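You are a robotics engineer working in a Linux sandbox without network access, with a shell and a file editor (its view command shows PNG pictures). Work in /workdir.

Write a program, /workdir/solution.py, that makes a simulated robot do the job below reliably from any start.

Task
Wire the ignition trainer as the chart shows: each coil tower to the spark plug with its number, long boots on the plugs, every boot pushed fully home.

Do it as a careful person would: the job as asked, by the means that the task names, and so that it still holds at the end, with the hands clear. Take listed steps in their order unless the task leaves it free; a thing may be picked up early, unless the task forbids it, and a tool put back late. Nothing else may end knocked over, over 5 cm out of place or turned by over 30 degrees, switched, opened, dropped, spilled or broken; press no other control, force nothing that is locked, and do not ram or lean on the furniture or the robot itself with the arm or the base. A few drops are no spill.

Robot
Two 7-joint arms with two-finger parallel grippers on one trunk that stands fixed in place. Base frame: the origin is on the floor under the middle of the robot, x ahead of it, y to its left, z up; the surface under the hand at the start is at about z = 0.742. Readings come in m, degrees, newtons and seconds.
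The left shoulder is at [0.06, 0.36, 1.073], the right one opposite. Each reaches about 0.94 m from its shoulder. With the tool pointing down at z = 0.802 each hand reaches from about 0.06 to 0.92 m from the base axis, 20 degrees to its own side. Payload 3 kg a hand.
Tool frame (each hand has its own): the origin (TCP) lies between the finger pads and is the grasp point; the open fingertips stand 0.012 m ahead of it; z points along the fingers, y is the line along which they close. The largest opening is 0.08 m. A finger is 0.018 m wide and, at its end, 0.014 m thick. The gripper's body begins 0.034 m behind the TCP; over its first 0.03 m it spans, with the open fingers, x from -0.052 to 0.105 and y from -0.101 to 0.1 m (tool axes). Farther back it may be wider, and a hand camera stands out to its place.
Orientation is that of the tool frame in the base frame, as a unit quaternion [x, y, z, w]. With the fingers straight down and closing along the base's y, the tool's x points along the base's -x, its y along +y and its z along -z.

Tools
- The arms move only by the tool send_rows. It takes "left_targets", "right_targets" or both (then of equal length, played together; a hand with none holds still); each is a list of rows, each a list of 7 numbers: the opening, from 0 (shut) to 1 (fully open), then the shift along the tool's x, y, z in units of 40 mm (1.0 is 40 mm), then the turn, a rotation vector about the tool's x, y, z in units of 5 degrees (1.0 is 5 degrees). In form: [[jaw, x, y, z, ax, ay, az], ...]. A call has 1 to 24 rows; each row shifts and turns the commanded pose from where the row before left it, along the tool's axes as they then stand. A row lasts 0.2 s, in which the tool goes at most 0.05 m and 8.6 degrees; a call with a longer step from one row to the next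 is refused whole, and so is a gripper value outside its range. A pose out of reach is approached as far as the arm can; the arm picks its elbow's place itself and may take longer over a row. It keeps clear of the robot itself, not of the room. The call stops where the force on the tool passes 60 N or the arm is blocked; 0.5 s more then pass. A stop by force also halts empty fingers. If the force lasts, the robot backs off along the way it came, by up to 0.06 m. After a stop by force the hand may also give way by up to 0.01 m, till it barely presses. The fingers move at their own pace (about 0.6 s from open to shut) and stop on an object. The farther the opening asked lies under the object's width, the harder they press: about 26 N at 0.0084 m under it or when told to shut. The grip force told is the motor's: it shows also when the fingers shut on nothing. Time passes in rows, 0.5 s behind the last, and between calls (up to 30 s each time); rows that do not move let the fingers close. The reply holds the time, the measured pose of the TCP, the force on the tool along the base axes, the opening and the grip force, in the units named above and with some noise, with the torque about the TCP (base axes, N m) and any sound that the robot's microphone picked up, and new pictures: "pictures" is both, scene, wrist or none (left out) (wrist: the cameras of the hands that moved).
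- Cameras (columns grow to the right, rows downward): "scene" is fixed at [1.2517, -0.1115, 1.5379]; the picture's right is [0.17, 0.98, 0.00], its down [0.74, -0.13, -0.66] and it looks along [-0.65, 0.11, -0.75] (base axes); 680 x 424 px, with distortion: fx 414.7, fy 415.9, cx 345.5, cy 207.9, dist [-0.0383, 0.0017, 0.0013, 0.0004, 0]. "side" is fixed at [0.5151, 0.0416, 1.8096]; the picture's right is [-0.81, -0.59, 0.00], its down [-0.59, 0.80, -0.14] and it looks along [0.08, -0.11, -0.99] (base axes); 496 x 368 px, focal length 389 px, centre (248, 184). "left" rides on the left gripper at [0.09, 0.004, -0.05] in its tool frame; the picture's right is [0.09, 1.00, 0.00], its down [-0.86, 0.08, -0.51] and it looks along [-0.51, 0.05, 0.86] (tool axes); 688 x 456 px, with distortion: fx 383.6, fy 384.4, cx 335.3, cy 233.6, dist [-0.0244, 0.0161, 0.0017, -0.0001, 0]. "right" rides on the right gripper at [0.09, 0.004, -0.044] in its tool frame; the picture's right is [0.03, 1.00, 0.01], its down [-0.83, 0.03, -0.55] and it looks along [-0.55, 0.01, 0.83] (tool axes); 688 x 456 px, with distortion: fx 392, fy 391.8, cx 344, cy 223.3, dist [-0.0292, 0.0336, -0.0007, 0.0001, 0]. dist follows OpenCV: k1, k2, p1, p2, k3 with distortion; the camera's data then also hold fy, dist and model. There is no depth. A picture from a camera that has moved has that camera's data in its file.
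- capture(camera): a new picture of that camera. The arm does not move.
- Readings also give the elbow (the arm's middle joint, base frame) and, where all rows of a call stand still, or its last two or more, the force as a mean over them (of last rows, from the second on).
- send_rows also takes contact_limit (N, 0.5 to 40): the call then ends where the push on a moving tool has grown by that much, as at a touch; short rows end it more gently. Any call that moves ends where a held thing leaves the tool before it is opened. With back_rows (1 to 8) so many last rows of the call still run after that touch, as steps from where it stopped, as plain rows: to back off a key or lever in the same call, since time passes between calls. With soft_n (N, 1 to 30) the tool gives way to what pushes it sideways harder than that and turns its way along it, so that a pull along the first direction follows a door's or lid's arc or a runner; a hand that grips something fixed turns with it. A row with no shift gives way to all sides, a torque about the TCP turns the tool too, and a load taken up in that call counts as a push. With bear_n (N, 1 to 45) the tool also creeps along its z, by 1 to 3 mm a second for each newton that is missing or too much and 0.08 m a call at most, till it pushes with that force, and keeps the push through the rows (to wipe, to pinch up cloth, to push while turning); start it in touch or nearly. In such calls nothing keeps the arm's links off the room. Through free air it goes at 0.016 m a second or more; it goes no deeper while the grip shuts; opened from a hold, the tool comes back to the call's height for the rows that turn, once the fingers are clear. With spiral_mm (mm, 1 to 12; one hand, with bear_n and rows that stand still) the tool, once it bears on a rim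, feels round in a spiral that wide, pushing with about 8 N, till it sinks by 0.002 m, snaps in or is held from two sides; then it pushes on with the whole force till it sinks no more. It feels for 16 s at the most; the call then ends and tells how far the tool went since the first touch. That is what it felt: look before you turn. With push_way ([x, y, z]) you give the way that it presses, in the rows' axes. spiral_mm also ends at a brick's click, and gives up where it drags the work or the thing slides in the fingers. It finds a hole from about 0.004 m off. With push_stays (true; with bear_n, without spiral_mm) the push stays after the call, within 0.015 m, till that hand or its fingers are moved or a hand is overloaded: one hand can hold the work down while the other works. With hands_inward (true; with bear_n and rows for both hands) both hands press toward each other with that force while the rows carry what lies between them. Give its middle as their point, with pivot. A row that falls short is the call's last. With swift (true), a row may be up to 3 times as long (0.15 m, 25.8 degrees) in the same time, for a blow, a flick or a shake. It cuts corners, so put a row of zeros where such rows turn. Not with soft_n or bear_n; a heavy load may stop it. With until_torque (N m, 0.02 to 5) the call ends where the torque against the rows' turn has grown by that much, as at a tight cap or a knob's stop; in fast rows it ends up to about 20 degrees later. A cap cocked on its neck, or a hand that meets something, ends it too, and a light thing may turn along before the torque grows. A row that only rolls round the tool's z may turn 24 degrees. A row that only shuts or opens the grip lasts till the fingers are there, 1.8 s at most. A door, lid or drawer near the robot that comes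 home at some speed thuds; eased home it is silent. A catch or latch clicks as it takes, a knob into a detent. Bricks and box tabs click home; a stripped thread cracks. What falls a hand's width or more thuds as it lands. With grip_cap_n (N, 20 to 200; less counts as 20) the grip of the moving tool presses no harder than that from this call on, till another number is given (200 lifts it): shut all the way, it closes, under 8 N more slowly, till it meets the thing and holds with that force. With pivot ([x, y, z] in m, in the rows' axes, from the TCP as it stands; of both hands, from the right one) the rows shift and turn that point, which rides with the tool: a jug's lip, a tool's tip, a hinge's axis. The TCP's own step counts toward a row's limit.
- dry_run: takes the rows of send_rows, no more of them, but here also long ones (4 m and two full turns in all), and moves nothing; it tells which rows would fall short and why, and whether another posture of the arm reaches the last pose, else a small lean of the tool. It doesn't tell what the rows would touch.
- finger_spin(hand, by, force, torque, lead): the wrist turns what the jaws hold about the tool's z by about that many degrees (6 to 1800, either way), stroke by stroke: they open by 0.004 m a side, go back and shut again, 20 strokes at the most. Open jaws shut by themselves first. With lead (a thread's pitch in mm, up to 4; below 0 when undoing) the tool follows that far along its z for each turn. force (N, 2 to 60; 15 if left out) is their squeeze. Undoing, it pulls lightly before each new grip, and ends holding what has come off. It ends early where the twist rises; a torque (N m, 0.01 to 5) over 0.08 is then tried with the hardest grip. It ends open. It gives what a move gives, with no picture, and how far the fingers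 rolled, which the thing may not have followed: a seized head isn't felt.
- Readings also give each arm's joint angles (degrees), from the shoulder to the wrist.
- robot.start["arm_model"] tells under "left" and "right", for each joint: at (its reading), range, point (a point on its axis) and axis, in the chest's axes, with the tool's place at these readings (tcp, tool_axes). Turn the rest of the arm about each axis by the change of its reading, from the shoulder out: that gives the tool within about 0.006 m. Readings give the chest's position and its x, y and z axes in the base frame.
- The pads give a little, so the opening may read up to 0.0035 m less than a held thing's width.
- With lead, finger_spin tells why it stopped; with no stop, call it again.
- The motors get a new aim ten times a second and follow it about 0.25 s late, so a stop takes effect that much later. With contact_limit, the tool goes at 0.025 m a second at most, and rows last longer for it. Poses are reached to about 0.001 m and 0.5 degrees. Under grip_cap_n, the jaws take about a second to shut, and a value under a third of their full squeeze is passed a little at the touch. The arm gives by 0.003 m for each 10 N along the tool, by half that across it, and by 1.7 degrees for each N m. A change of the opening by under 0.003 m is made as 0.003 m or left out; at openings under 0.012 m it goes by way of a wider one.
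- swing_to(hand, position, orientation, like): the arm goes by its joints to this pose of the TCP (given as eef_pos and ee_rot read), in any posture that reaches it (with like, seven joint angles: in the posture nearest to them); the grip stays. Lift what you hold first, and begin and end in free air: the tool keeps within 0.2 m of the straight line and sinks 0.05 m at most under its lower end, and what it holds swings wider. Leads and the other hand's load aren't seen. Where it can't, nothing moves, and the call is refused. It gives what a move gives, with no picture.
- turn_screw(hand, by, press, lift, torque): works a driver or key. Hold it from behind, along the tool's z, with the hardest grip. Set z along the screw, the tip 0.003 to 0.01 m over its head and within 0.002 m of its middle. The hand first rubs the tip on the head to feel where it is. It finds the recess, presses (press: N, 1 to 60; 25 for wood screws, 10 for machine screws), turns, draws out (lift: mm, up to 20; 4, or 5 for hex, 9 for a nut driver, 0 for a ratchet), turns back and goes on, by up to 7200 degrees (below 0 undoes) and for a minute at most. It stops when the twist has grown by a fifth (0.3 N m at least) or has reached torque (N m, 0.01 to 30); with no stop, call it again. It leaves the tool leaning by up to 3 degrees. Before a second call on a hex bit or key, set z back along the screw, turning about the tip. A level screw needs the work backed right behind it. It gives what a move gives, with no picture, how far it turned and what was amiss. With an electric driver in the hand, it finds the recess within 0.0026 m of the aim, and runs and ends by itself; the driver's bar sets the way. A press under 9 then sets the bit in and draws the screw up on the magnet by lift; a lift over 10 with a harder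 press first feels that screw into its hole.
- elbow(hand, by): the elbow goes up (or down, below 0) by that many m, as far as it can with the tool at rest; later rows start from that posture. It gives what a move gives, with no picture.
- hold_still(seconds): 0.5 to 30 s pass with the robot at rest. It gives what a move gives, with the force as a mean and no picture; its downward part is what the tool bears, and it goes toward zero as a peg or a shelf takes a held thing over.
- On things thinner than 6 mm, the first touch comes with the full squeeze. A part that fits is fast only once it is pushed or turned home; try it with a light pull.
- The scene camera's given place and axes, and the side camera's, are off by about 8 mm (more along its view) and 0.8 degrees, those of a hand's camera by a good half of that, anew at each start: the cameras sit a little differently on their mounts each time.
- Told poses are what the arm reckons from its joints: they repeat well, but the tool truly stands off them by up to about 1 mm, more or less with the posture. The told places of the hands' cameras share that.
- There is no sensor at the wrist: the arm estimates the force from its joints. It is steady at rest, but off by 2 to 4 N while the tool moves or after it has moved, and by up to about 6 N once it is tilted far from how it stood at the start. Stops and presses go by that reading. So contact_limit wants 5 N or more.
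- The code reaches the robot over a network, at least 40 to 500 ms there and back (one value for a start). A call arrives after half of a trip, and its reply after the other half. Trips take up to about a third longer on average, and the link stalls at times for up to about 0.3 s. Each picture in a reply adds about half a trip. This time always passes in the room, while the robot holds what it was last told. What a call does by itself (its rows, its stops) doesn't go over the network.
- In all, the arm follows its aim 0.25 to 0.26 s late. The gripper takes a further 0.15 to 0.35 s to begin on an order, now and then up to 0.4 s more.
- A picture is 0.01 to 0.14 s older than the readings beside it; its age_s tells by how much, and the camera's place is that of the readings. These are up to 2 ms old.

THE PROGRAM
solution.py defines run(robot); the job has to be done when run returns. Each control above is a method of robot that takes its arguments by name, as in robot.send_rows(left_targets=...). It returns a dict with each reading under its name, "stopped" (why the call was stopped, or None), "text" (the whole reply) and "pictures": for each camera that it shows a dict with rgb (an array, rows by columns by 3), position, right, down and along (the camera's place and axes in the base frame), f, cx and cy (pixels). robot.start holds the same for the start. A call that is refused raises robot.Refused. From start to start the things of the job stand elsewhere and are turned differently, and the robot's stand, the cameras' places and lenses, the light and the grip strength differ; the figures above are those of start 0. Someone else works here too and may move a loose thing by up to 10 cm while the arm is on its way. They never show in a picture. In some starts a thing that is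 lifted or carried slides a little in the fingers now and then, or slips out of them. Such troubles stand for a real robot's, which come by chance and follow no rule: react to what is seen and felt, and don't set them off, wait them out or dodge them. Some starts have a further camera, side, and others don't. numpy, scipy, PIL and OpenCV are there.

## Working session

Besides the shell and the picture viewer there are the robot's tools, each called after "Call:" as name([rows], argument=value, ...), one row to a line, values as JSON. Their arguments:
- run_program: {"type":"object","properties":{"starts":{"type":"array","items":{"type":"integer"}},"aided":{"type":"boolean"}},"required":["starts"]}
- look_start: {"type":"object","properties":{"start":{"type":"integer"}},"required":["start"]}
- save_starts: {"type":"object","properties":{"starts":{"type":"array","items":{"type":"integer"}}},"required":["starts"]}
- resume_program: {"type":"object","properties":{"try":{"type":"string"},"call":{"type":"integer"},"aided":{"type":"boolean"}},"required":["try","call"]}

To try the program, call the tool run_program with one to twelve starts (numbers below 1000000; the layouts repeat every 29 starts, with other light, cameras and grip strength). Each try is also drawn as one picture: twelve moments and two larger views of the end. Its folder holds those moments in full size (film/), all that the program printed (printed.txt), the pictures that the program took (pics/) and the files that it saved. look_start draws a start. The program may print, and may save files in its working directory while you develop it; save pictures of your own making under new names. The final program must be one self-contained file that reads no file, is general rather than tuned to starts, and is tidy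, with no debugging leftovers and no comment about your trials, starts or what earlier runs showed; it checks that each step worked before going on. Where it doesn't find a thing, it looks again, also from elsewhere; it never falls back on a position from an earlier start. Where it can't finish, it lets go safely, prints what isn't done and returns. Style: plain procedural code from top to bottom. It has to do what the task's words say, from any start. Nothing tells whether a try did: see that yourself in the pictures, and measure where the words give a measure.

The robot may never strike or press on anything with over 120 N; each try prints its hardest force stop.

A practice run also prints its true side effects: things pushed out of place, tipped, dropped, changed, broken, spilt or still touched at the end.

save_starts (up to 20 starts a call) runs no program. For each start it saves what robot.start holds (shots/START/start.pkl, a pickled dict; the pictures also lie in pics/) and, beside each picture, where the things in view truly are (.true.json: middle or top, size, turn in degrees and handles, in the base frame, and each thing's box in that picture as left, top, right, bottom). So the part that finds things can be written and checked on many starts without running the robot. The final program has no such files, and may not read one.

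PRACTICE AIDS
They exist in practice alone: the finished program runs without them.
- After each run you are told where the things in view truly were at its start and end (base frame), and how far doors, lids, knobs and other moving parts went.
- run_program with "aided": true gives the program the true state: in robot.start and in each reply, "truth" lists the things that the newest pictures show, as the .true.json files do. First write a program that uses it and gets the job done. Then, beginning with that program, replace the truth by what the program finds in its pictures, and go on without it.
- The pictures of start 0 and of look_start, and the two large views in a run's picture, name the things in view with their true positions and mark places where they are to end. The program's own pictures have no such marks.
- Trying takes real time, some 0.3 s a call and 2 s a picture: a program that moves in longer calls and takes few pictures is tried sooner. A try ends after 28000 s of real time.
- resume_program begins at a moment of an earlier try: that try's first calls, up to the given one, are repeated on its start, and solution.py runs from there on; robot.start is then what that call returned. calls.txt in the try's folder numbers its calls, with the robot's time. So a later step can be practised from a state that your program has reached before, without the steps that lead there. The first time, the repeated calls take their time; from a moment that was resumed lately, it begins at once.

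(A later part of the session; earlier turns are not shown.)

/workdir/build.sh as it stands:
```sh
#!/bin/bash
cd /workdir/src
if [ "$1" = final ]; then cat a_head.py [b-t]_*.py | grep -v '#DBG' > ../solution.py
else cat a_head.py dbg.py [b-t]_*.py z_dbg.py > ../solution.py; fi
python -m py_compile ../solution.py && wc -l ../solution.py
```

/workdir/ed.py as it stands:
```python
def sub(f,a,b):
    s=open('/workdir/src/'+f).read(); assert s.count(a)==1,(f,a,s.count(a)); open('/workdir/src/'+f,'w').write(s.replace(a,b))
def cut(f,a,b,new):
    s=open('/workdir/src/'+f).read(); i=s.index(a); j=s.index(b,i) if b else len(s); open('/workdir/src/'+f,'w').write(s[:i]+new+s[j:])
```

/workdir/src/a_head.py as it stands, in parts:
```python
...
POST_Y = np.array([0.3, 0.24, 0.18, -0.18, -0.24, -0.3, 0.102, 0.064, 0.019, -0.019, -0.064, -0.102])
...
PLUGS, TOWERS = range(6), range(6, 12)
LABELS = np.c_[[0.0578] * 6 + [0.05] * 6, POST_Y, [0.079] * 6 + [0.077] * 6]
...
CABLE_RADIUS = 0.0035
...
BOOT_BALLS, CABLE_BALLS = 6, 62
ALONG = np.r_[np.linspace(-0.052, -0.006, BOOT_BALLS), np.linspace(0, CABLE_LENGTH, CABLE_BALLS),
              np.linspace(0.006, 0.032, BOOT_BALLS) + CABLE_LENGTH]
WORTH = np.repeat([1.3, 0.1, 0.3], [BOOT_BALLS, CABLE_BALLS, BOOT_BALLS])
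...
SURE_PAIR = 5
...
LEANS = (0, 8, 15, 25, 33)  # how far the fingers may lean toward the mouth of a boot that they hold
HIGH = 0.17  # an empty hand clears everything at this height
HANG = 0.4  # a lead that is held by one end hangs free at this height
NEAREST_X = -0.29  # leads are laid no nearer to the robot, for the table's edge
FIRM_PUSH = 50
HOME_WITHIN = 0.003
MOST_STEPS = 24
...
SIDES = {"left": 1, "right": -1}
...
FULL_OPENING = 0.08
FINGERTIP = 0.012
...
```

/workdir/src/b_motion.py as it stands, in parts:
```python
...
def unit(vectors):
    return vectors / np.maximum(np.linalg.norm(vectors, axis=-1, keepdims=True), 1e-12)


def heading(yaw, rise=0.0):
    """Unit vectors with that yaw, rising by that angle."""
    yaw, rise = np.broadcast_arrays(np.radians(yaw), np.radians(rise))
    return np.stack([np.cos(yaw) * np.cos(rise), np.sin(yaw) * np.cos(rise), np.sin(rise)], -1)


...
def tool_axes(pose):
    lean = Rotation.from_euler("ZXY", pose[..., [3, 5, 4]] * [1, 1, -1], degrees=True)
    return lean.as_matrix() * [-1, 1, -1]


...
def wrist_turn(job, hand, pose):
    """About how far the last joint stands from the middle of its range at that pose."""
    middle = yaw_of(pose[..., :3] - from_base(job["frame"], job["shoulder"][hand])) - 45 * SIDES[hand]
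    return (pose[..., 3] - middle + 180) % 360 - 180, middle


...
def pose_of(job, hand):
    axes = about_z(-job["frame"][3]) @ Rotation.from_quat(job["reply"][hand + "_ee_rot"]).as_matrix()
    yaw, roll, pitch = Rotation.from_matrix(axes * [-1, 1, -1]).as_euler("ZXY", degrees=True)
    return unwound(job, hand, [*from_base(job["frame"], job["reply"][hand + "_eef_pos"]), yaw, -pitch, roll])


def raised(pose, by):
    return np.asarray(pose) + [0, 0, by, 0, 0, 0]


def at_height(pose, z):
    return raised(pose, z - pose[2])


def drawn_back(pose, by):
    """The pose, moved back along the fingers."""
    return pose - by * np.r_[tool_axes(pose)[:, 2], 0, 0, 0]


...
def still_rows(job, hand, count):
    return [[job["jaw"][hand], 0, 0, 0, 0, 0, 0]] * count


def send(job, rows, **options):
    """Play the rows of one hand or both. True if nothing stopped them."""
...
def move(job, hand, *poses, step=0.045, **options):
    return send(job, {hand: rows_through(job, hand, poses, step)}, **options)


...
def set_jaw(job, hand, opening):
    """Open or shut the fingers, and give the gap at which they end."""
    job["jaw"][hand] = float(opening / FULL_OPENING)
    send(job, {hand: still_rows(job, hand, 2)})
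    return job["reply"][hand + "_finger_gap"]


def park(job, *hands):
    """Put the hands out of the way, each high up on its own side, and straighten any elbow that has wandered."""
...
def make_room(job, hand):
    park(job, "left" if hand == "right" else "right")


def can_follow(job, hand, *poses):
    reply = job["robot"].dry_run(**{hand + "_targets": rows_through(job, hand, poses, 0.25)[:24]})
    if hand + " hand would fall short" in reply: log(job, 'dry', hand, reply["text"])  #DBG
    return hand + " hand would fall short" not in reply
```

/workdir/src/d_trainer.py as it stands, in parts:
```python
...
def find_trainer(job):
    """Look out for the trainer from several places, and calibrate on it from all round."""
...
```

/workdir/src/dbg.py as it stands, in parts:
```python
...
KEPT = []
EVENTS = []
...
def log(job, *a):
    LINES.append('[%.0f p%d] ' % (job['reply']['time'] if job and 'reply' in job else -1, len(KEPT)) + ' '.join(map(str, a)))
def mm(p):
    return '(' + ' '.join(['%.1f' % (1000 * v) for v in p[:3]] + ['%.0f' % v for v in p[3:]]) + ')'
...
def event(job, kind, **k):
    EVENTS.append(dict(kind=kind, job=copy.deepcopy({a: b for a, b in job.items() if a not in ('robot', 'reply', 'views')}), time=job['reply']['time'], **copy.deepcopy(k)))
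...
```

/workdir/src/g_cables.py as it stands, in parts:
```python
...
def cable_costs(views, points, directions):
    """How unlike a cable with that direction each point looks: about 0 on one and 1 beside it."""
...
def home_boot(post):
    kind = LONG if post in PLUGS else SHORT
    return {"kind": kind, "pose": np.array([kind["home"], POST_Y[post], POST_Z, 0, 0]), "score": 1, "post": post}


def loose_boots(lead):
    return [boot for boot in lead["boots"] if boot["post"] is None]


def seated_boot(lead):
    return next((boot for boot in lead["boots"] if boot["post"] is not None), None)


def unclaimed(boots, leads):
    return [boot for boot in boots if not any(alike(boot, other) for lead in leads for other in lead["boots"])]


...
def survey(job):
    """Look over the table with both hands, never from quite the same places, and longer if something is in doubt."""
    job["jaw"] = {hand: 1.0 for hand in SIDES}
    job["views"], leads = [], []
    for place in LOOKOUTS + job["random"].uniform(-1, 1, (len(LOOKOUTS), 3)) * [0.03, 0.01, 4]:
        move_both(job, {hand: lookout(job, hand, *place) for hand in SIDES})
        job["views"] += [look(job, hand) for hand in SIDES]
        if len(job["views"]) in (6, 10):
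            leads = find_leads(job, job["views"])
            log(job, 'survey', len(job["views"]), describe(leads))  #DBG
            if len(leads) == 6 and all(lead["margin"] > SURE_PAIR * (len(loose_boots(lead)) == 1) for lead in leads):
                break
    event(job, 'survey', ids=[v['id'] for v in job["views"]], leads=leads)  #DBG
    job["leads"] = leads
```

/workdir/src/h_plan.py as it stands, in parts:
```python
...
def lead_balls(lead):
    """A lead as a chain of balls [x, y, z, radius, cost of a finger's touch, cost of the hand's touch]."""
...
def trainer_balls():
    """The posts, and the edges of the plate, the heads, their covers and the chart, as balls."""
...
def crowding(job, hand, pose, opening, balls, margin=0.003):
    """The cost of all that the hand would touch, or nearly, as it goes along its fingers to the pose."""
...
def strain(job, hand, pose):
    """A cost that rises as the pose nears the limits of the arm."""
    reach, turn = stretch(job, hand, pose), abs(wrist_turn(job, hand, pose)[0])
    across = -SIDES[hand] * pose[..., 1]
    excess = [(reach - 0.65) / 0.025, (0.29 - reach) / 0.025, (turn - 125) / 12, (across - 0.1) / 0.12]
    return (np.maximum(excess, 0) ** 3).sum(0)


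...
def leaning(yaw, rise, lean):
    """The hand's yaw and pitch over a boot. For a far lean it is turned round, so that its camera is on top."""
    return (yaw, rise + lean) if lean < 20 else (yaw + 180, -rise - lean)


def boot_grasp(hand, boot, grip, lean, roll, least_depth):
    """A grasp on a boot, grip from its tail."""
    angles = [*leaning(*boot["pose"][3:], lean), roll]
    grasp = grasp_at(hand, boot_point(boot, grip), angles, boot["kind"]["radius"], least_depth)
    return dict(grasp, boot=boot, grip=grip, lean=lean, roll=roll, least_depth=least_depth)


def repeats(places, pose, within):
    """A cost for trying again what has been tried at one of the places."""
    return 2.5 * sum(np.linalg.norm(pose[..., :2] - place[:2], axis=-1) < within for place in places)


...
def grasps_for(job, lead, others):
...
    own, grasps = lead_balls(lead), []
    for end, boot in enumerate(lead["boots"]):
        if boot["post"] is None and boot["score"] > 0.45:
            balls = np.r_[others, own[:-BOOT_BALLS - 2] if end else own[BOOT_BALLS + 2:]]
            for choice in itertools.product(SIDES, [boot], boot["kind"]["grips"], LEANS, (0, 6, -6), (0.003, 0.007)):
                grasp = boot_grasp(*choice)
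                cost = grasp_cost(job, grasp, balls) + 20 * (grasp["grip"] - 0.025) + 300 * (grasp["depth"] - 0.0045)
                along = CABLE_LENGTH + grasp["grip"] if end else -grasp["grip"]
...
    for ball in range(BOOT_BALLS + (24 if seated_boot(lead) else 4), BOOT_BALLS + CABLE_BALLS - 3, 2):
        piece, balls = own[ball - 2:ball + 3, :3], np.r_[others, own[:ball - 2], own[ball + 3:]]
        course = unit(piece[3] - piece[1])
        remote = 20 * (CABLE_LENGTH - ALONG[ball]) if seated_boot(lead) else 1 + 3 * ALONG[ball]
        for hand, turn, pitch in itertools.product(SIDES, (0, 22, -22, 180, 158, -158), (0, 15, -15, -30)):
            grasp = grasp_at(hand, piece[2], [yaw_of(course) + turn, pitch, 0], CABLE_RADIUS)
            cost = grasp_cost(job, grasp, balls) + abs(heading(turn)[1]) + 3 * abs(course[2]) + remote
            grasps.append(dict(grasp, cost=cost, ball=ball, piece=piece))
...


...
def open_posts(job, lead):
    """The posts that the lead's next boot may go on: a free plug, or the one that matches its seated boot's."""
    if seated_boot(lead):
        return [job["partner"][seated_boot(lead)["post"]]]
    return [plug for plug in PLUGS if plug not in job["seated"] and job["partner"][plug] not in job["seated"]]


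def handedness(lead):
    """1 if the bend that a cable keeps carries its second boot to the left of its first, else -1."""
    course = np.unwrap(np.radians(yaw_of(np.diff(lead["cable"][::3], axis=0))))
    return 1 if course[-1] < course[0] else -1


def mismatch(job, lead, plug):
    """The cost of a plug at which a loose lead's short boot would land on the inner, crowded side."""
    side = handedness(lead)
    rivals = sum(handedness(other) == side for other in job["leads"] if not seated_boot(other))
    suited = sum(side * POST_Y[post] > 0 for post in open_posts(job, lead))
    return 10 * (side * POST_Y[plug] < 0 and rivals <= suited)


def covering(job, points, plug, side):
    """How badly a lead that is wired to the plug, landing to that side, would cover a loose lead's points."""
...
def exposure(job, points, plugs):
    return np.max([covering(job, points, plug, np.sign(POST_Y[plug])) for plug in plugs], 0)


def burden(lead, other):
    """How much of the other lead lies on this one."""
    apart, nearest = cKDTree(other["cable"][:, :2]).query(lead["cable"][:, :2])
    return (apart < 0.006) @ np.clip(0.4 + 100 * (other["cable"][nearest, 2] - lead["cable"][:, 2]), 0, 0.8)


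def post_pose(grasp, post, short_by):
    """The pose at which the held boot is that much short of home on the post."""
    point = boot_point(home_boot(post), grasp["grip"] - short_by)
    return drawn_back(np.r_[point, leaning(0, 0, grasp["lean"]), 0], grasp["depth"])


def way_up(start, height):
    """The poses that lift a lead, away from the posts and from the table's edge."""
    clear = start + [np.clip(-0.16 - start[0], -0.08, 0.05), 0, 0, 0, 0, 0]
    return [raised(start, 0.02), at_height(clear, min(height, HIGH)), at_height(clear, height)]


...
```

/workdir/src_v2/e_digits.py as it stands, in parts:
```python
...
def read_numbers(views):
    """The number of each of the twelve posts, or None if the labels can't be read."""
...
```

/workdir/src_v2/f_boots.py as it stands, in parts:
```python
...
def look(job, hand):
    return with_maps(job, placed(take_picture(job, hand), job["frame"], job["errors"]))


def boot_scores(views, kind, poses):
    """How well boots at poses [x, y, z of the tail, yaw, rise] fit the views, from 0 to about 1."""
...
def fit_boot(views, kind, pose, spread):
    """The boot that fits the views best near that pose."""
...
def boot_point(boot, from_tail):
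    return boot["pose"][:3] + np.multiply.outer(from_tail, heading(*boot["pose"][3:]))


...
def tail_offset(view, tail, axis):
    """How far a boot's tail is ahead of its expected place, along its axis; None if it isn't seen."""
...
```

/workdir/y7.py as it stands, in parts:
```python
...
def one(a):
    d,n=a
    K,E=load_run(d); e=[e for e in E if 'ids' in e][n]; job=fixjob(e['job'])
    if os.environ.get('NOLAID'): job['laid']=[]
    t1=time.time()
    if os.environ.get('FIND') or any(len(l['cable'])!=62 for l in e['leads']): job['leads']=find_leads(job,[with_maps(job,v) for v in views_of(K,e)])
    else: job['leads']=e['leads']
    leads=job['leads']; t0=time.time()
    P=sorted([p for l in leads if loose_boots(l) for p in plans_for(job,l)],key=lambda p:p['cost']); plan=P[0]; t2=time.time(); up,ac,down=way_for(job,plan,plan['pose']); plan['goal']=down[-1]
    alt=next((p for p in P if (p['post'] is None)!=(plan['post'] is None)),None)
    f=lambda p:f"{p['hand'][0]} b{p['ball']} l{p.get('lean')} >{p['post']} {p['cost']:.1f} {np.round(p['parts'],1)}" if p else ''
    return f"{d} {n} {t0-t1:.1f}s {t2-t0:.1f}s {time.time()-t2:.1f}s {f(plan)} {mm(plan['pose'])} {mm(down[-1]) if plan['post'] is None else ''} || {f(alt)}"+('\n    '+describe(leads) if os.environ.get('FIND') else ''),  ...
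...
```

View /workdir/v/a.png

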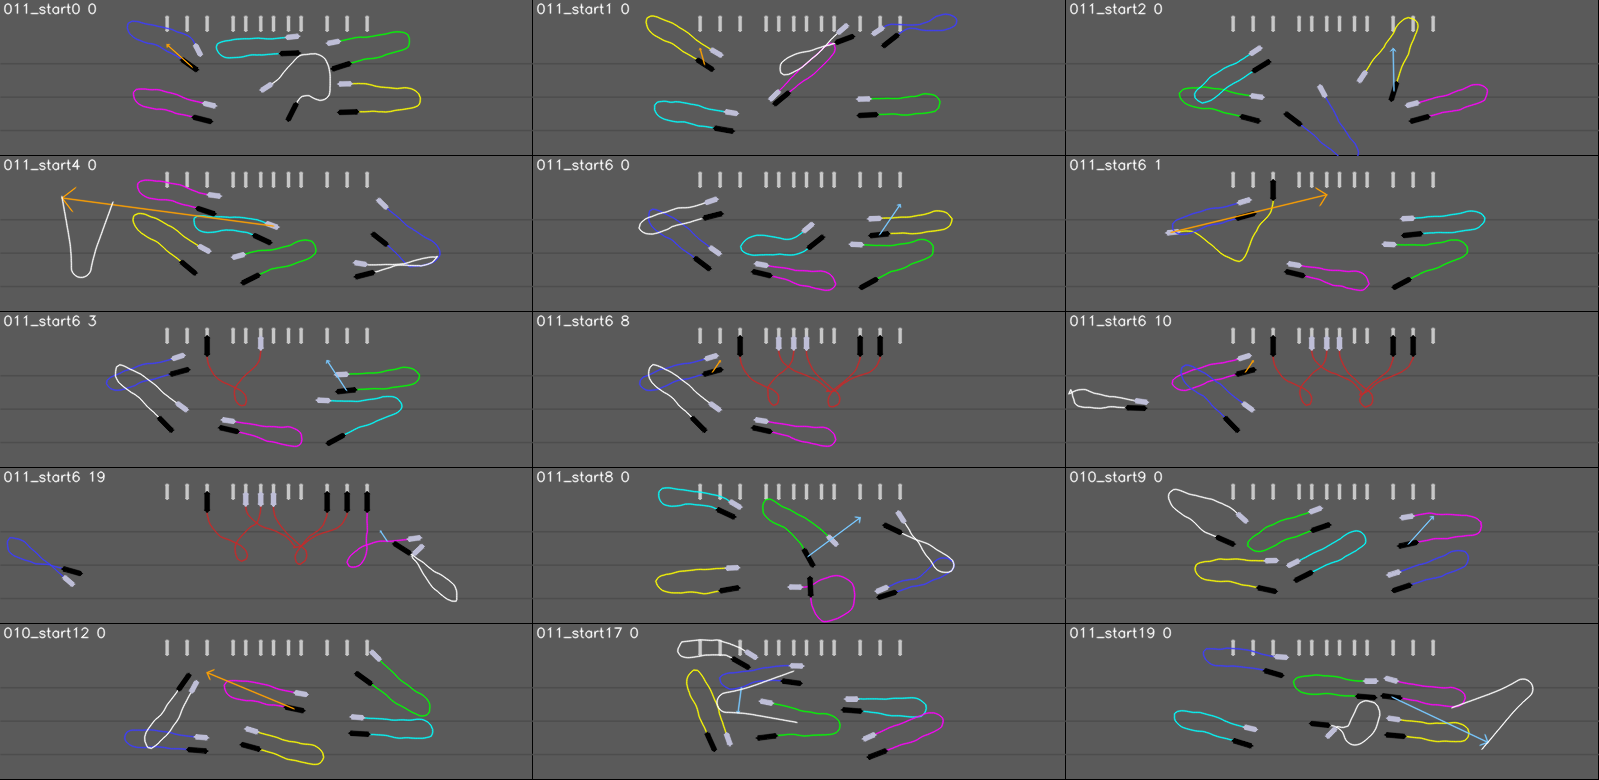

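```bash
cd /workdir && python - <<'EOF'
from ed import *
cut('h_plan.py','def way_up(',None,'''def landing_start(grasp, plug, side):
    """The pose from which a hanging lead comes in sideways to a plug, so that its other boot lands well clear."""
    x = -0.07 if side * POST_Y[plug] > 0 else -0.13
    return np.r_[x, POST_Y[plug] + 0.25 * side, 0.33, leaning(0, 0, grasp["lean"]), 0]


def post_strain(job, lead, grasp, post):
    cost = strain(job, grasp["hand"], post_pose(grasp, post, -0.005))
    return cost if seated_boot(lead) else cost + 0.5 * strain(job, grasp["hand"], landing_start(grasp, post, handedness(lead)))


def lead_shapes(layouts, side):
    """A lead's points and their courses for each layout [x, y, yaw of its first boot, how far its bend is opened]."""
    yaw, opened = layouts[:, 2:3], layouts[:, 3:]
    bend = np.interp(ALONG, [0.165, 0.253], [0, 180]) - opened * np.interp(ALONG, [0.08, 0.35], [0, 1])
    courses = yaw + 180 - side * bend
    points = np.cumsum(np.diff(ALONG, prepend=0)[:, None] * heading(courses)[..., :2], 1)
    return points + (layouts[:, :2] - points[:, BOOT_BALLS])[:, None], courses


def level_poses(points, z, yaws, pitch):
    return np.column_stack([points, *np.broadcast_arrays(z, yaws, pitch, 0)])


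def handiness(job, lead, points, yaws):
    """The cost of taking the lead's next boot from each of these places to a post."""
    costs = []
    for hand, lean in itertools.product(SIDES, LEANS):
        grasp = {"hand": hand, "lean": lean, "grip": 0.025, "depth": 0.005}
        onward = min(post_strain(job, lead, grasp, post) + (0 if seated_boot(lead) else mismatch(job, lead, post))
                     for post in open_posts(job, lead))
        costs.append(strain(job, hand, level_poses(points, 0.014, *leaning(yaws, 0, lean))) + lean / 10 + onward)
    return np.min(costs, 0) - np.min(costs)


def clear_places(job, lead, others):
    """The best ways for the lead to lie, out of the way and with its next boot free and handy: points, courses, costs."""
    fixed = seated_boot(lead)
    if fixed:
        choices = fixed["pose"][:1], fixed["pose"][1:2], range(-20, 21, 5), range(-90, 101, 5)
    else:
        choices = np.arange(-0.27, -0.03, 0.025), np.arange(-0.6, 0.61, 0.03), range(0, 360, 20), [30]
    points, courses = lead_shapes(np.array(list(itertools.product(*choices)), float), handedness(lead))
    x, y = points[..., 0], points[..., 1]
    beyond = np.max([NEAREST_X - x, x - np.where(abs(y) > 0.4, 0.03, -0.03), abs(y) - 0.62], 0)
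    apart, nearest = cKDTree(others[:, :2]).query(points)
    near = np.clip(1.5 - apart / 0.035, 0, 1)
    costs = 300 * beyond[:, BOOT_BALLS if fixed else 0:].max(1, initial=0) + 0.3 * (near * (others[nearest, 4] == 4)).sum(1)
    if fixed:
        costs += 0.7 * near[:, 30:] @ WORTH[::-1][30:] + handiness(job, lead, points[:, -2], courses[:, -2])
    else:
        costs += 0.7 * near @ WORTH + handiness(job, lead, points[:, 3], courses[:, 3] + 180)
        costs += 0.5 * exposure(job, points, open_posts(job, lead))
    best = np.argsort(costs)[:400]
    return points[best], courses[best], costs[best]


def release_height(grasp):
    """A boot is set down on the table; a cable is let go above it, lest it spring up between the fingers."""
    return 0.055 if "piece" in grasp else grasp["radius"] + grasp["depth"] + 0.002


def laying(job, plan):
    """The plan to lay a lead in the best of its clear places that the grasp allows."""
    hand, pose, ball, lead = plan["hand"], plan["pose"], plan["ball"], plan["lead"]
    points, courses, costs = plan["places"]
    goals = level_poses(points[:, ball], release_height(plan), courses[:, ball] + plan["twist"], pose[4])
    # A hanging end touches down first; the held part is then drawn away from it, which opens the bend.
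    spread = 0 if seated_boot(lead) else 0.15 * np.clip((0.19 - ALONG[ball]) / 0.06, -1, 1) * handedness(lead)
    overs = level_poses(goals[:, :2] + spread * heading(courses[:, 0] - 90)[:, :2], 0.3, goals[:, 3], pose[4])
    costs = (costs + strain(job, hand, goals) + 0.5 * strain(job, hand, overs) + repeats(job["laid"], goals, 0.05)
             + 2 * np.linalg.norm(goals[:, :2] - pose[:2], axis=1))
    best = costs.argmin()
    cost = plan["cost"] + 6 + 2 * len(job["laid"]) + 0.7 * costs[best]
    plan = dict(plan, shape=points[best], parts=(*plan["parts"], costs[best]))  #DBG
    return dict(plan, post=None, goal=goals[best], over=overs[best], cost=cost)


def plans_for(job, lead):
    """All that could be done with a lead: to put a boot on a post, or to lay it where it is handier."""
    rest = [other for other in job["leads"] if other is not lead]
    others = np.concatenate([trainer_balls()] + [lead_balls(other) for other in rest])
    if seated_boot(lead) is lead["boots"][1]:
        lead = dict(lead, boots=lead["boots"][::-1], cable=lead["cable"][::-1])
    posts = open_posts(job, lead)
    if seated_boot(lead):
        urgency, costs = 30, {post: 0 for post in posts if lead["margin"] >= SURE_PAIR}
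    else:
        overhang = np.clip(200 * (NEAREST_X - lead["cable"][:, 0].mean()), 0, 8)
        urgency = exposure(job, lead_balls(lead), posts) + overhang - sum(burden(lead, other) for other in rest)
        loose = [lead_balls(other) for other in rest if not seated_boot(other)]
        costs = {plug: mismatch(job, lead, plug) + sum(covering(job, balls, plug, handedness(lead)) for balls in loose)
                 for plug in posts}
    places = clear_places(job, lead, others)
    holds = [dict(grasp, lead=lead, places=places, cost=grasp["cost"] - urgency) for grasp in grasps_for(job, lead, others)]
    holds = [dict(hold, parts=(hold["cost"] + urgency, -urgency)) for hold in holds]  #DBG
    plans = [dict(hold, post=post, cost=hold["cost"] + costs[post] + post_strain(job, lead, hold, post))
             for hold in holds for post in costs if "boot" in hold and post in hold["boot"]["kind"]["posts"]]
    return plans + [laying(job, hold) for hold in holds[:150]]


def way_up(start, height):
    """The poses that lift a lead, away from the posts and from the table's edge."""
    clear = start + [np.clip(-0.16 - start[0], -0.08, 0.05), 0, 0, 0, 0, 0]
    return [raised(start, 0.02), at_height(clear, min(height, HIGH)), at_height(clear, height)]


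def way_for(plan, start):
    """The poses through which what is held is lifted, those through which it goes across, and those that lower it."""
    post, tethered = plan["post"], seated_boot(plan["lead"])
    if post is None and tethered:
        return way_up(start, 0.13), [at_height(plan["goal"], 0.13)], [plan["goal"]]
    if post is None:
        knee = at_height(plan["over"], 0.22 if "piece" in plan else 0.3)
        return way_up(start, HANG), [at_height(knee, HANG), knee, (knee + plan["goal"]) / 2], [plan["goal"]]
    before = post_pose(plan, post, plan["boot"]["kind"]["depth"] + 0.012)
    if tethered:
        over = np.r_[-0.07, (start[1] + before[1]) / 2, 0.22, before[3:]]
        return [at_height(start, 0.13)], [over, at_height(before, 0.13)], [before]
    aside, near = landing_start(plan, post, handedness(plan["lead"])), raised(before, 0.03)
    return way_up(start, HANG), [at_height(aside, HANG), aside, 0.2 * aside + 0.8 * near], [near, before]


def choose_plan(job):
    """The best plan that the arm can follow from end to end, or None."""
    plans = [plan for lead in job["leads"] if loose_boots(lead) and open_posts(job, lead) for plan in plans_for(job, lead)]
    refused = []
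    for plan in sorted(plans, key=lambda each: each["cost"]):
        hand, pose = plan["hand"], plan["pose"]
        key = (hand, plan["post"], *np.round(pose / [0.03, 0.03, 1, 40, 7, 100]))
        if key not in refused and len(refused) < 40:
            make_room(job, hand)
            if can_follow(job, hand, at_height(pose, HIGH), pose, *itertools.chain(*way_for(plan, pose))):
                return plan
            refused.append(key)
    return None


''')
sub('h_plan.py','''    """All grasps on a lead's loose boots and on its cable, each with its cost and the ball that it holds."""''','''    """The grasps on a lead's loose boots and its cable, best first: each with the ball it holds and its twist to that."""''')
sub('h_plan.py','''                grasps.append(dict(grasp, cost=cost, ball=abs(ALONG - along).argmin()))''','''                twist = grasp["pose"][3] - boot["pose"][3] + 180 * (1 - end)
                grasps.append(dict(grasp, cost=cost, ball=abs(ALONG - along).argmin(), twist=twist))''')
sub('h_plan.py','''ball=ball, piece=piece))
    return [grasp for grasp in grasps if grasp["cost"] < 25]''','''ball=ball, twist=turn, piece=piece))
    return sorted((grasp for grasp in grasps if grasp["cost"] < 25), key=lambda grasp: grasp["cost"])''')
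EOF
cat > src/i_act.py <<'EOF'
# ---------------------------------------------------------------- handling the leads

def seen_again(job, plan):
    """The plan, corrected by a close look from above its grasp; None if the lead is no longer there."""
    view = look(job, plan["hand"])
    if "piece" in plan:
        piece = plan["piece"]
        ways = unit(np.gradient(piece, axis=0))
        shifts = np.outer(np.arange(-0.006, 0.0061, 0.001), unit(np.cross(ways[2], [0, 0, 1])))
        costs = [cable_costs([view, view], piece + shift, ways).mean() + 20 * np.linalg.norm(shift) for shift in shifts]
        log(job, 'cable again', np.round(costs, 2))  #DBG
        return dict(plan, pose=plan["pose"] + np.r_[shifts[np.argmin(costs)], 0, 0, 0]) if min(costs) < 0.6 else None
    old = plan["boot"]
    boot = fit_boot([view] * 2 + job["views"], old["kind"], old["pose"], [0.002, 0.002, 0.002, 5, 4])
    close = boot_scores([view], old["kind"], boot["pose"][None])[0]
    log(job, 'boot again', mm(old["pose"]), mm(boot["pose"]), round(boot["score"], 2), round(close, 2))  #DBG
    if close < 0.35:
        return None
    if boot_point(boot, plan["grip"])[2] < old["kind"]["radius"] + 0.0025 and abs(boot["pose"][4]) < 6:
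        boot["pose"][[2, 4]] = old["kind"]["radius"], 0
    return dict(plan, **boot_grasp(plan["hand"], boot, plan["grip"], plan["lean"], plan["roll"], plan["least_depth"]))


def let_go(job, hand, opening):
    set_jaw(job, hand, opening)
    move(job, hand, drawn_back(pose_of(job, hand), 0.05), contact_limit=15)


def snagged(job, hand):
    """Whether a cable hangs on the raised hand: so near its camera, it looks thick."""
    view = look(job, hand)
    half_widths = cv2.distanceTransform(np.uint8(view["maps"][..., 1] > 0.3), cv2.DIST_L2, 3)
    pixels = np.argwhere(half_widths > view["focal"][0] * CABLE_RADIUS / 0.115)[:, ::-1]
    rays = np.c_[(pixels - view["centre"]) / view["focal"], np.ones(len(pixels))] @ view["axes"].T
    at_covers = view["place"] + rays * (LABELS[0, 2] - view["place"][2]) / np.minimum(rays[:, 2:], -0.01)
    log(job, 'snag?', len(pixels), (at_covers[:, 0] < 0.05).sum())  #DBG
    return (at_covers[:, 0] < 0.05).sum() > 300


def rise(job, hand):
    """Raise the empty hand. If a cable has caught on a finger, tip it off to either side."""
    for _ in range(2):
        here = pose_of(job, hand)
        if move(job, hand, drawn_back(here, max(HIGH + 0.03 - here[2], 0)), contact_limit=15) and not snagged(job, hand):
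            return
        log(job, 'SHED')  #DBG
        upright = np.r_[np.clip(here[0], -0.18, -0.12), here[1], HIGH, wrist_turn(job, hand, here)[1] + 45 * SIDES[hand], 0, 0]
        job["jaw"][hand] = 1.0
        for roll in (0, 65, -65, 0):
            move(job, hand, upright + [0, 0, 0, 0, 0, roll], contact_limit=15)


def pick_up(job, plan):
    """Take hold as planned. Gives the plan with the grasp as it turned out, or None."""
    hand = plan["hand"]
    job["jaw"][hand] = plan["opening"] / FULL_OPENING
    above = drawn_back(plan["pose"], 0.07)
    plan = move(job, hand, at_height(above, max(HIGH, above[2])), above) and seen_again(job, plan)
    if not plan:
        return None
    pose = plan["pose"]
    if move(job, hand, drawn_back(pose, 0.035), step=0.02):
        move(job, hand, pose, step=0.012, contact_limit=8)
    depth = plan["depth"] + (pose[:3] - pose_of(job, hand)[:3]) @ tool_axes(pose)[:, 2]
    if depth < FINGERTIP + 0.001:
        squeeze = 2 * plan["radius"] - set_jaw(job, hand, 0)
        log(job, 'shut', 'depth %.1f (%.1f) squeeze %.1f' % (1000 * depth, 1000 * plan["depth"], 1000 * squeeze), job["reply"][hand + "_gripper_force"])  #DBG
        if -0.0015 < squeeze < 0.004:
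            return dict(plan, depth=depth)
    let_go(job, hand, plan["opening"])
    return None


def still_held(job, plan):
    return job["reply"][plan["hand"] + "_finger_gap"] > 2 * plan["radius"] - 0.005


def carry(job, plan):
    """Carry what is held to its post, or without one to its clear place. True if it has come there."""
    hand = plan["hand"]
    up, across, down = way_for(plan, pose_of(job, hand))
    pace = {"contact_limit": 15} if seated_boot(plan["lead"]) else {"step": 0.02}
    if move(job, hand, *up, contact_limit=15) and still_held(job, plan) and move(job, hand, *across, **pace):
        move(job, hand, *down, contact_limit=12)
    return still_held(job, plan) and np.linalg.norm(pose_of(job, hand)[:3] - down[-1][:3]) < 0.03


def lay_down(job, plan):
    """Lower what is held, clear of the posts, and let it go."""
    hand, here = plan["hand"], pose_of(job, plan["hand"])
    low = at_height(here, release_height(plan))
    while crowding(job, hand, low, plan["opening"], trainer_balls(), 0.01) > 0:
        low[0] -= 0.01
    if still_held(job, plan) and here[2] > low[2] + 0.02:
        move(job, hand, at_height(low, here[2]), low, contact_limit=10)
    job["laid"].append(pose_of(job, hand))
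    let_go(job, hand, plan["opening"])


def push_firmly(job, hand, farthest):
    """Push toward the trainer in small steps, till a boot snaps home or the push is firm, and ease off. Gives the push."""
    push = 0
    for _ in range(25):
        if job["snapped"] or push > FIRM_PUSH or pose_of(job, hand)[0] > farthest:
            break
        step = np.clip((FIRM_PUSH + 2 - push) / 8000, 0.001, 0.004)
        if not move(job, hand, pose_of(job, hand) + [step, 0, 0, 0, 0, 0]):
            return push
        push = -np.dot(job["reply"][hand + "_force"], heading(job["frame"][3]))
        log(job, ' ramp', mm(pose_of(job, hand)), round(push))  #DBG
    log(job, 'pushed', mm(pose_of(job, hand)), round(push), job["snapped"])  #DBG
    move(job, hand, pose_of(job, hand) - [push / 3000, 0, 0, 0, 0, 0])
    return push


def put_on(job, plan):
    """Feel for the tip of the post with the held boot, and push the boot on. True if it is on."""
    hand, post, depth = plan["hand"], plan["post"], plan["boot"]["kind"]["depth"]
    home, before = post_pose(plan, post, 0), post_pose(plan, post, depth + 0.008)
    job["snapped"] = False
    for lift in (0, 0.004, -0.004):
        move(job, hand, raised(before, lift), contact_limit=15)
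        way = tool_axes(pose_of(job, hand))[0].tolist()
        send(job, {hand: still_rows(job, hand, 4)}, bear_n=20, spiral_mm=6, push_way=way)
        off = home - pose_of(job, hand)
        log(job, 'off', mm(-off))  #DBG
        if job["snapped"] or off[0] < depth - 0.007 and np.linalg.norm(off[1:3]) < 0.008:
            push_firmly(job, hand, home[0] + 0.009)
            return True
        move(job, hand, np.r_[before[0], pose_of(job, hand)[1:]], step=0.01)
        if not still_held(job, plan):
            break
    return False


def check_post(job, post):
    """Take a close look at the boot on the post. Unless it has snapped home, press on its shoulder from behind."""
    tail = home_boot(post)["pose"][:3]
    options = [(strain(job, hand, np.r_[tail, 0, pitch, 0]) + pitch / 20 - 10 * side * tail[1], hand, pitch)
               for hand, side in SIDES.items() for pitch in (8, 15, 22)]
    _, hand, pitch = min(options)
    make_room(job, hand)
    job["jaw"][hand] = 0.027 / FULL_OPENING
    for _ in range(3):
        move(job, hand, np.r_[tail + [0.02, 0, 0.08], 0, pitch, 0])
        ahead = tail_offset(look(job, hand), tail, heading(0))
        log(job, 'home?', post, ahead, job["seated"][post])  #DBG
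        if job["seated"][post] and ahead is not None and ahead > -HOME_WITHIN:
            break
        behind = drawn_back(np.r_[tail + [min(ahead or 0, 0) - 0.012, 0, 0], 0, pitch, 0], 0.003)
        move(job, hand, raised(behind, 0.04), behind, step=0.012, contact_limit=10)
        set_jaw(job, hand, 0.0092)
        job["snapped"] = False
        firm = push_firmly(job, hand, tail[0] + 0.002) > FIRM_PUSH - 10
        move(job, hand, behind, step=0.01)
        let_go(job, hand, 0.027)
        if job["snapped"] or firm and job["seated"][post]:
            job["seated"][post] = True
            break
        if ahead is None and not firm:
            del job["seated"][post]
            job["leads"] = []
            break
    move(job, hand, at_height(pose_of(job, hand), HIGH), contact_limit=15)


def carry_out(job, plan):
    """Do what the plan says. True if it worked."""
    post = plan["post"]
    plan = pick_up(job, plan)
    if not plan:
        return False
    arrived = carry(job, plan)
    if arrived and post is not None:
        if put_on(job, plan):
            let_go(job, plan["hand"], plan["opening"])
            job["seated"][post] = job["snapped"]
            return True
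        carry(job, laying(job, plan))
    lay_down(job, plan)
    return arrived and post is None


EOF
cat > src/t_main.py <<'EOF'
# ---------------------------------------------------------------- the job

def take_step(job):
    """See how the leads lie, and then put one boot on its post or lay one lead where it is handier."""
    survey(job)
    for lead in job["leads"]:
        if seated_boot(lead) and lead["margin"] == 0:
            check_post(job, seated_boot(lead)["post"])
    plan = choose_plan(job)
    if plan is None:
        return
    plan.setdefault("goal", way_for(plan, plan["pose"])[-1][-1])  #DBG
    log(job, 'PLAN', plan["hand"], 'long' if plan["ball"] < 37 else 'short', 'cable %.0f' % (1000 * ALONG[plan["ball"]]) if "piece" in plan else 'boot', 'post', plan["post"], 'cost %.1f' % plan["cost"], mm(plan["pose"]), '->', mm(plan["goal"]), np.round(plan["parts"], 1))  #DBG
    event(job, 'plan', plan={k: v for k, v in plan.items() if k != 'places'})  #DBG
    if not seated_boot(plan["lead"]):
        job["lay before"] = [lead["boots"][1] for lead in job["leads"]]
    job["leads"] = [lead for lead in job["leads"] if unclaimed(lead["boots"], [plan["lead"]])]
    worked = carry_out(job, plan)
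    rise(job, plan["hand"])
    if not worked:
        log(job, 'FAILED')  #DBG
        job["failed"].append(plan["pose"])
    elif plan["post"] is not None:
        job["laid"] = []
        if not job["seated"][plan["post"]]:
            check_post(job, plan["post"])


def wire(job):
    """Wire the trainer. Gives what is left undone, or None."""
    views = find_trainer(job)
    numbers = views and read_numbers(views)
    if numbers is None:
        return "the trainer and its numbers were not found, and no lead is fitted"
    job["partner"] = [next(k for k in range(12) if k != post and numbers[k] == numbers[post]) for post in range(12)]
    for _ in range(MOST_STEPS):
        take_step(job)
        if len(job["seated"]) == 12:
            for post in np.argsort(POST_Y):
                check_post(job, post)
        if len(job["seated"]) == 12:
            break
    names = [("plug " if post in PLUGS else "tower ") + str(numbers[post]) for post in range(12) if not job["seated"].get(post)]
    return "no boot has snapped home on " + ", ".join(names) if names else None


def run(robot):
    start = robot.start
    job = {"robot": robot, "reply": start, "jaw": {hand: 1.0 for hand in SIDES}, "random": np.random.default_rng(0),
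           "shoulder": {hand: np.add(start["chest position"], start["arm_model"][hand]["point"][0]) for hand in SIDES},
           "snapped": False, "seated": {}, "leads": [], "lay before": [], "failed": [], "laid": []}
    undone = wire(job)
    park(job, *SIDES)
    print("Not done: " + undone if undone else "All six leads are fitted.")
    print('time %.0f plans %d failed %d pics %d' % (job['reply']['time'], sum(e['kind'] == 'plan' for e in EVENTS), len(job['failed']), len(KEPT)))  #DBG
EOF
python - <<'EOF'
from ed import *
sub('g_cables.py','''    job["views"], leads = [], []
''','''    job["views"], leads = [], []
    park(job, *SIDES)
''')
s=open('/workdir/y7.py').read().replace("way_for(job,plan,plan['pose'])","way_for(plan,plan['pose'])"); open('/workdir/y7.py','w').write(s)
EOF
./build.sh; NOLAID=1 python y7.py 011_start0:0 011_start1:0 011_start2:0 011_start4:0 011_start6:0,19 011_start8:0 011_start17:0,4,8 011_start19:0,4,8 011_start2:4,8 2>&1 | tail -20
```

```text
1274 ../solution.py
011_start0 0 0.0s 7.4s 0.0s l b1 l15 >0 -5.7 [  4.2 -13.3] (-110.0 224.7 18.7 235 15 6)  || r b26 lNone >None -4.7 [  1.5 -13.1   1.3]
011_start1 0 0.0s 8.1s 0.0s l b3 l0 >0 -9.3 [  2.5 -12.1] (-103.0 286.6 16.8 238 0 6)  || r b28 lNone >None -4.2 [  1.5 -12.4   0.9]
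011_start2 0 0.0s 6.8s 0.0s r b3 l0 >3 -10.8 [  0.3 -11.4] (-182.1 -182.6 14.1 162 -1 0)  || r b72 l0 >None -4.4 [ -0.4 -11.4   2.1]
011_start4 0 0.0s 7.7s 0.0s l b72 l0 >None -6.1 [ -0.3 -13.5   2.4] (-118.9 -20.3 15.5 249 4 0) (-34.7 614.8 14.5 370 4 0) || r b3 l25 >5 0.6 [  2.7 -13.5]
011_start6 0 0.0s 8.1s 0.0s r b3 l0 >5 -5.4 [  3.6 -11.4] (-144.8 -238.5 16.5 96 1 0)  || r b26 lNone >None -3.2 [  1.5 -11.4   1.1]
011_start6 19 0.0s 3.0s 0.0s r b58 lNone >None -22.3 [  1.7 -30.    0.1] (-128.5 -360.5 27.9 67 0 0) (-97.9 -340.2 55.0 103 0 0) || r b72 l25 >11 -16.5 [ 13.5 -30. ]
011_start8 0 0.0s 7.5s 0.0s r b3 l25 >3 -7.4 [  2.3 -10.6] (-174.0 -23.3 16.6 389 -24 0)  || l b26 lNone >None -4.4 [  1.8 -13.3   1.4]
011_start17 0 0.0s 7.4s 0.0s l b32 lNone >None -6.3 [  2.8 -15.8   1. ] (-95.4 227.8 14.4 31 15 0) (-174.8 389.4 55.0 210 15 0) || r b3 l0 >3 5.9 [ 0.4 -3.2]
011_start17 4 0.0s 6.2s 0.0s l b34 lNone >None -6.5 [  2.5 -15.8   1.2] (-84.8 238.0 12.5 9 0 0) (-136.9 382.1 55.0 182 0 0) || r b1 l0 >5 -4.1 [ 1.3 -5.5]
011_start17 8 0.0s 4.7s 0.0s l b34 lNone >None -6.7 [  2.4 -15.8   1. ] (-87.1 237.6 14.4 18 15 0) (-186.9 382.1 55.0 204 15 0) || r b1 l0 >4 10.8 [ 3.1 -3.3]
011_start19 0 0.0s 7.9s 0.0s r b3 l0 >None -6.7 [ -0.1 -13.6   1.4] (-127.7 -176.3 14.3 83 2 0) (-263.7 -464.3 14.1 500 2 0) || r b3 l0 >5 -2.9 [ -0.1 -13.6]
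011_start19 4 0.0s 5.2s 0.0s l b14 lNone >None -5.6 [  1.2 -13.7   1.3] (-123.2 -14.7 12.5 260 0 0) (-123.4 460.8 55.0 420 0 0) || l b3 l0 >2 5.8 [  7.4 -13.7]
011_start19 8 0.0s 1.3s 0.0s r b72 l0 >7 -30.2 [ -0.2 -30. ] (-127.1 -399.1 16.4 289 6 0)  || r b72 l0 >None -24.0 [ -0.2 -30.    0.2]
011_start2 4 12.8s 4.1s 0.0s l b72 l25 >8 -29.1 [  0.9 -30. ] (-95.3 401.9 17.0 239 -27 0)  || l b72 l0 >None -22.6 [ -0.4 -30.    2.5]
011_start2 8 13.1s 4.1s 0.0s l b72 l15 >6 -28.8 [  1.1 -30. ] (-149.7 522.8 16.0 73 16 0)  || l b72 l0 >None -24.4 [ -0.4 -30.    0. ]
```

View /workdir/v/a.png

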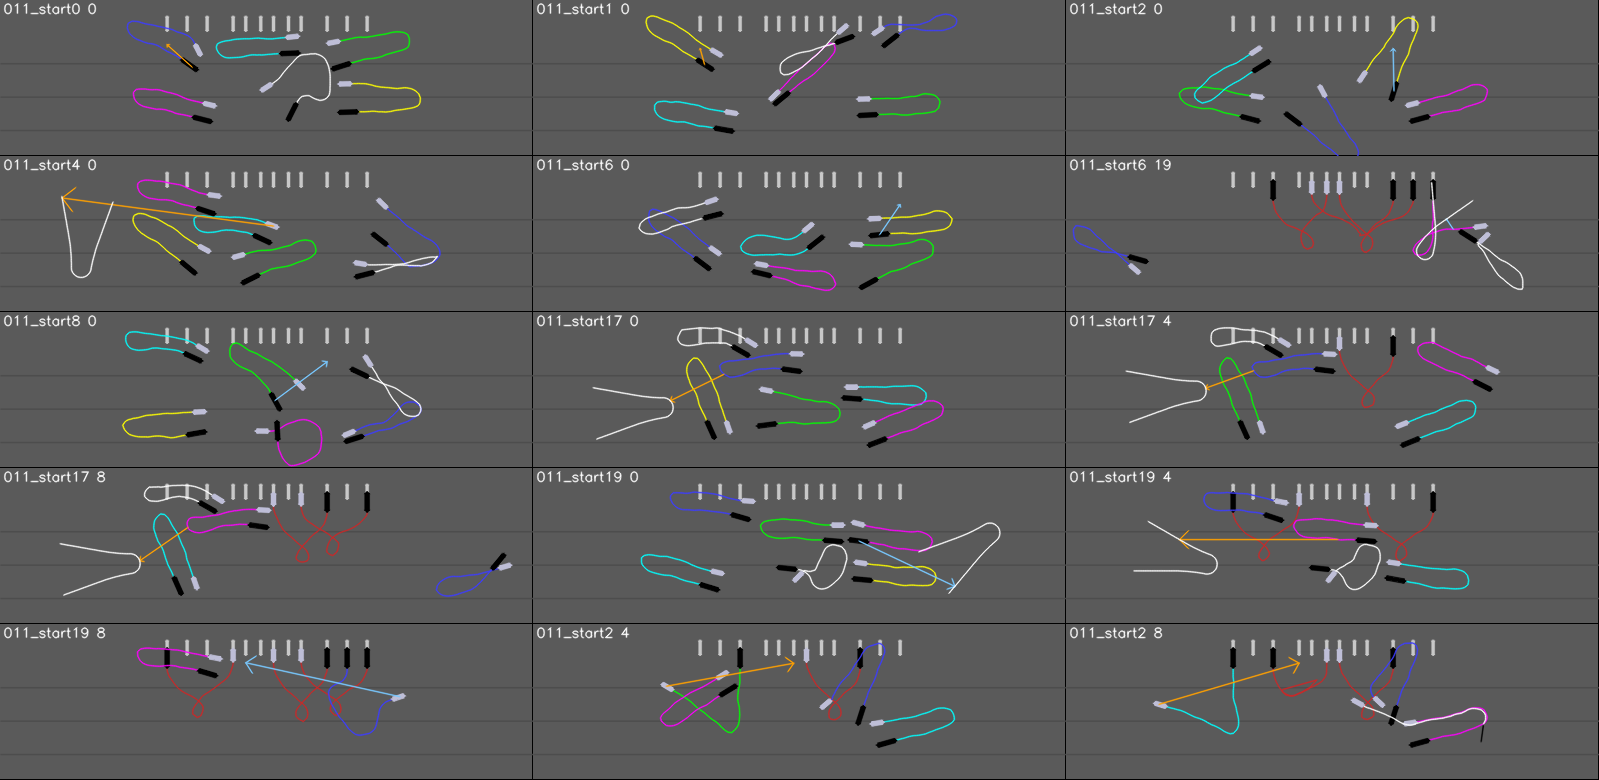

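```bash
cd /workdir && python - <<'EOF'
from ed import *
cut('h_plan.py','def post_strain(','def lead_shapes(','''def onward_costs(job, lead):
    """The cost of bringing the lead's next boot to a post, for each hand, lean and post."""
    costs, side = {}, handedness(lead)
    for hand, lean, post in itertools.product(SIDES, LEANS, open_posts(job, lead)):
        grasp = {"lean": lean, "grip": 0.028, "depth": 0.005}
        costs[hand, lean, post] = strain(job, hand, post_pose(grasp, post, 0))
        if not seated_boot(lead):
            costs[hand, lean, post] += 0.5 * strain(job, hand, landing_start(grasp, post, side)) + mismatch(job, lead, post)
    return costs


''')
cut('h_plan.py','def handiness(','def clear_places(','''def handiness(job, onward, points, yaws):
    """The extra cost of taking a boot to a post from each of these places."""
    costs = []
    for hand, lean in itertools.product(SIDES, LEANS):
        least = min(cost for key, cost in onward.items() if key[:2] == (hand, lean))
        costs.append(strain(job, hand, level_poses(points, 0.014, *leaning(yaws, 0, lean))) + lean / 10 + least)
    return np.min(costs, 0) - np.min(costs)


''')
sub('h_plan.py','def clear_places(job, lead, others):','def clear_places(job, lead, others, onward):')
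cut('h_plan.py','    x, y = points[..., 0], points[..., 1]\n    beyond','    if fixed:\n        costs +=','''    x, y = points[:, BOOT_BALLS if fixed else 0:].T
    within = ((x > NEAREST_X) & (x < np.where(abs(y) > 0.4, 0.03, -0.03)) & (abs(y) < 0.62)).all(0)
    points, courses = points[within], courses[within]
    apart, nearest = cKDTree(others[:, :2]).query(points)
    near = np.clip(1.5 - apart / 0.035, 0, 1)
    costs = 0.3 * (near * (others[nearest, 3] > 2 * CABLE_RADIUS)).sum(1)
''')
sub('h_plan.py','handiness(job, lead, points[:, -2]','handiness(job, onward, points[:, -2]')
sub('h_plan.py','handiness(job, lead, points[:, 3]','handiness(job, onward, points[:, 3]')
sub('h_plan.py','''        costs = {plug: mismatch(job, lead, plug) + sum(covering(job, balls, plug, handedness(lead)) for balls in loose)
                 for plug in posts}
    places = clear_places(job, lead, others)
''','''        costs = {plug: sum(covering(job, balls, plug, handedness(lead)) for balls in loose) for plug in posts}
    onward = onward_costs(job, lead)
    places = clear_places(job, lead, others, onward)
''')
sub('h_plan.py','post_strain(job, lead, hold, post)','onward[hold["hand"], hold["lean"], post]')
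EOF
NOLAID=1 python y7.py 011_start0:0 011_start4:0 011_start6:19 011_start8:0 011_start17:0 011_start2:4 2>&1 | tail -20; ./build.sh; sed -i 's/^MOST_STEPS = .*/MOST_STEPS = 3/' solution.py
```

```text
011_start0 0 0.0s 4.4s 0.0s l b1 l15 >0 -5.7 [  4.2 -13.3] (-110.0 224.7 18.7 235 15 6)  || r b26 lNone >None -4.5 [  1.5 -13.1   1.6]
011_start4 0 0.0s 4.7s 0.0s l b72 l0 >None -6.1 [ -0.3 -13.5   2.4] (-118.9 -20.3 15.5 249 4 0) (-34.7 614.8 14.5 370 4 0) || l b3 l15 >3 0.6 [  2.1 -13.5]
011_start6 19 0.0s 2.1s 0.0s r b58 lNone >None -22.3 [  1.7 -30.    0.1] (-128.5 -360.5 27.9 67 0 0) (-97.9 -340.2 55.0 103 0 0) || r b72 l25 >11 -16.5 [ 13.5 -30. ]
011_start8 0 0.0s 4.9s 0.0s r b3 l25 >3 -7.4 [  2.3 -10.6] (-174.0 -23.3 16.6 389 -24 0)  || l b26 lNone >None -4.4 [  1.8 -13.3   1.4]
011_start17 0 0.0s 4.8s 0.0s l b32 lNone >None -6.3 [  2.8 -15.8   1. ] (-95.4 227.8 14.4 31 15 0) (-174.8 359.4 55.0 210 15 0) || r b3 l0 >3 5.9 [ 0.4 -3.2]
011_start2 4 12.7s 2.8s 0.0s l b72 l25 >8 -29.1 [  0.9 -30. ] (-95.3 401.9 17.0 239 -27 0)  || l b72 l0 >None -22.6 [ -0.4 -30.    2.5]
1279 ../solution.py
```

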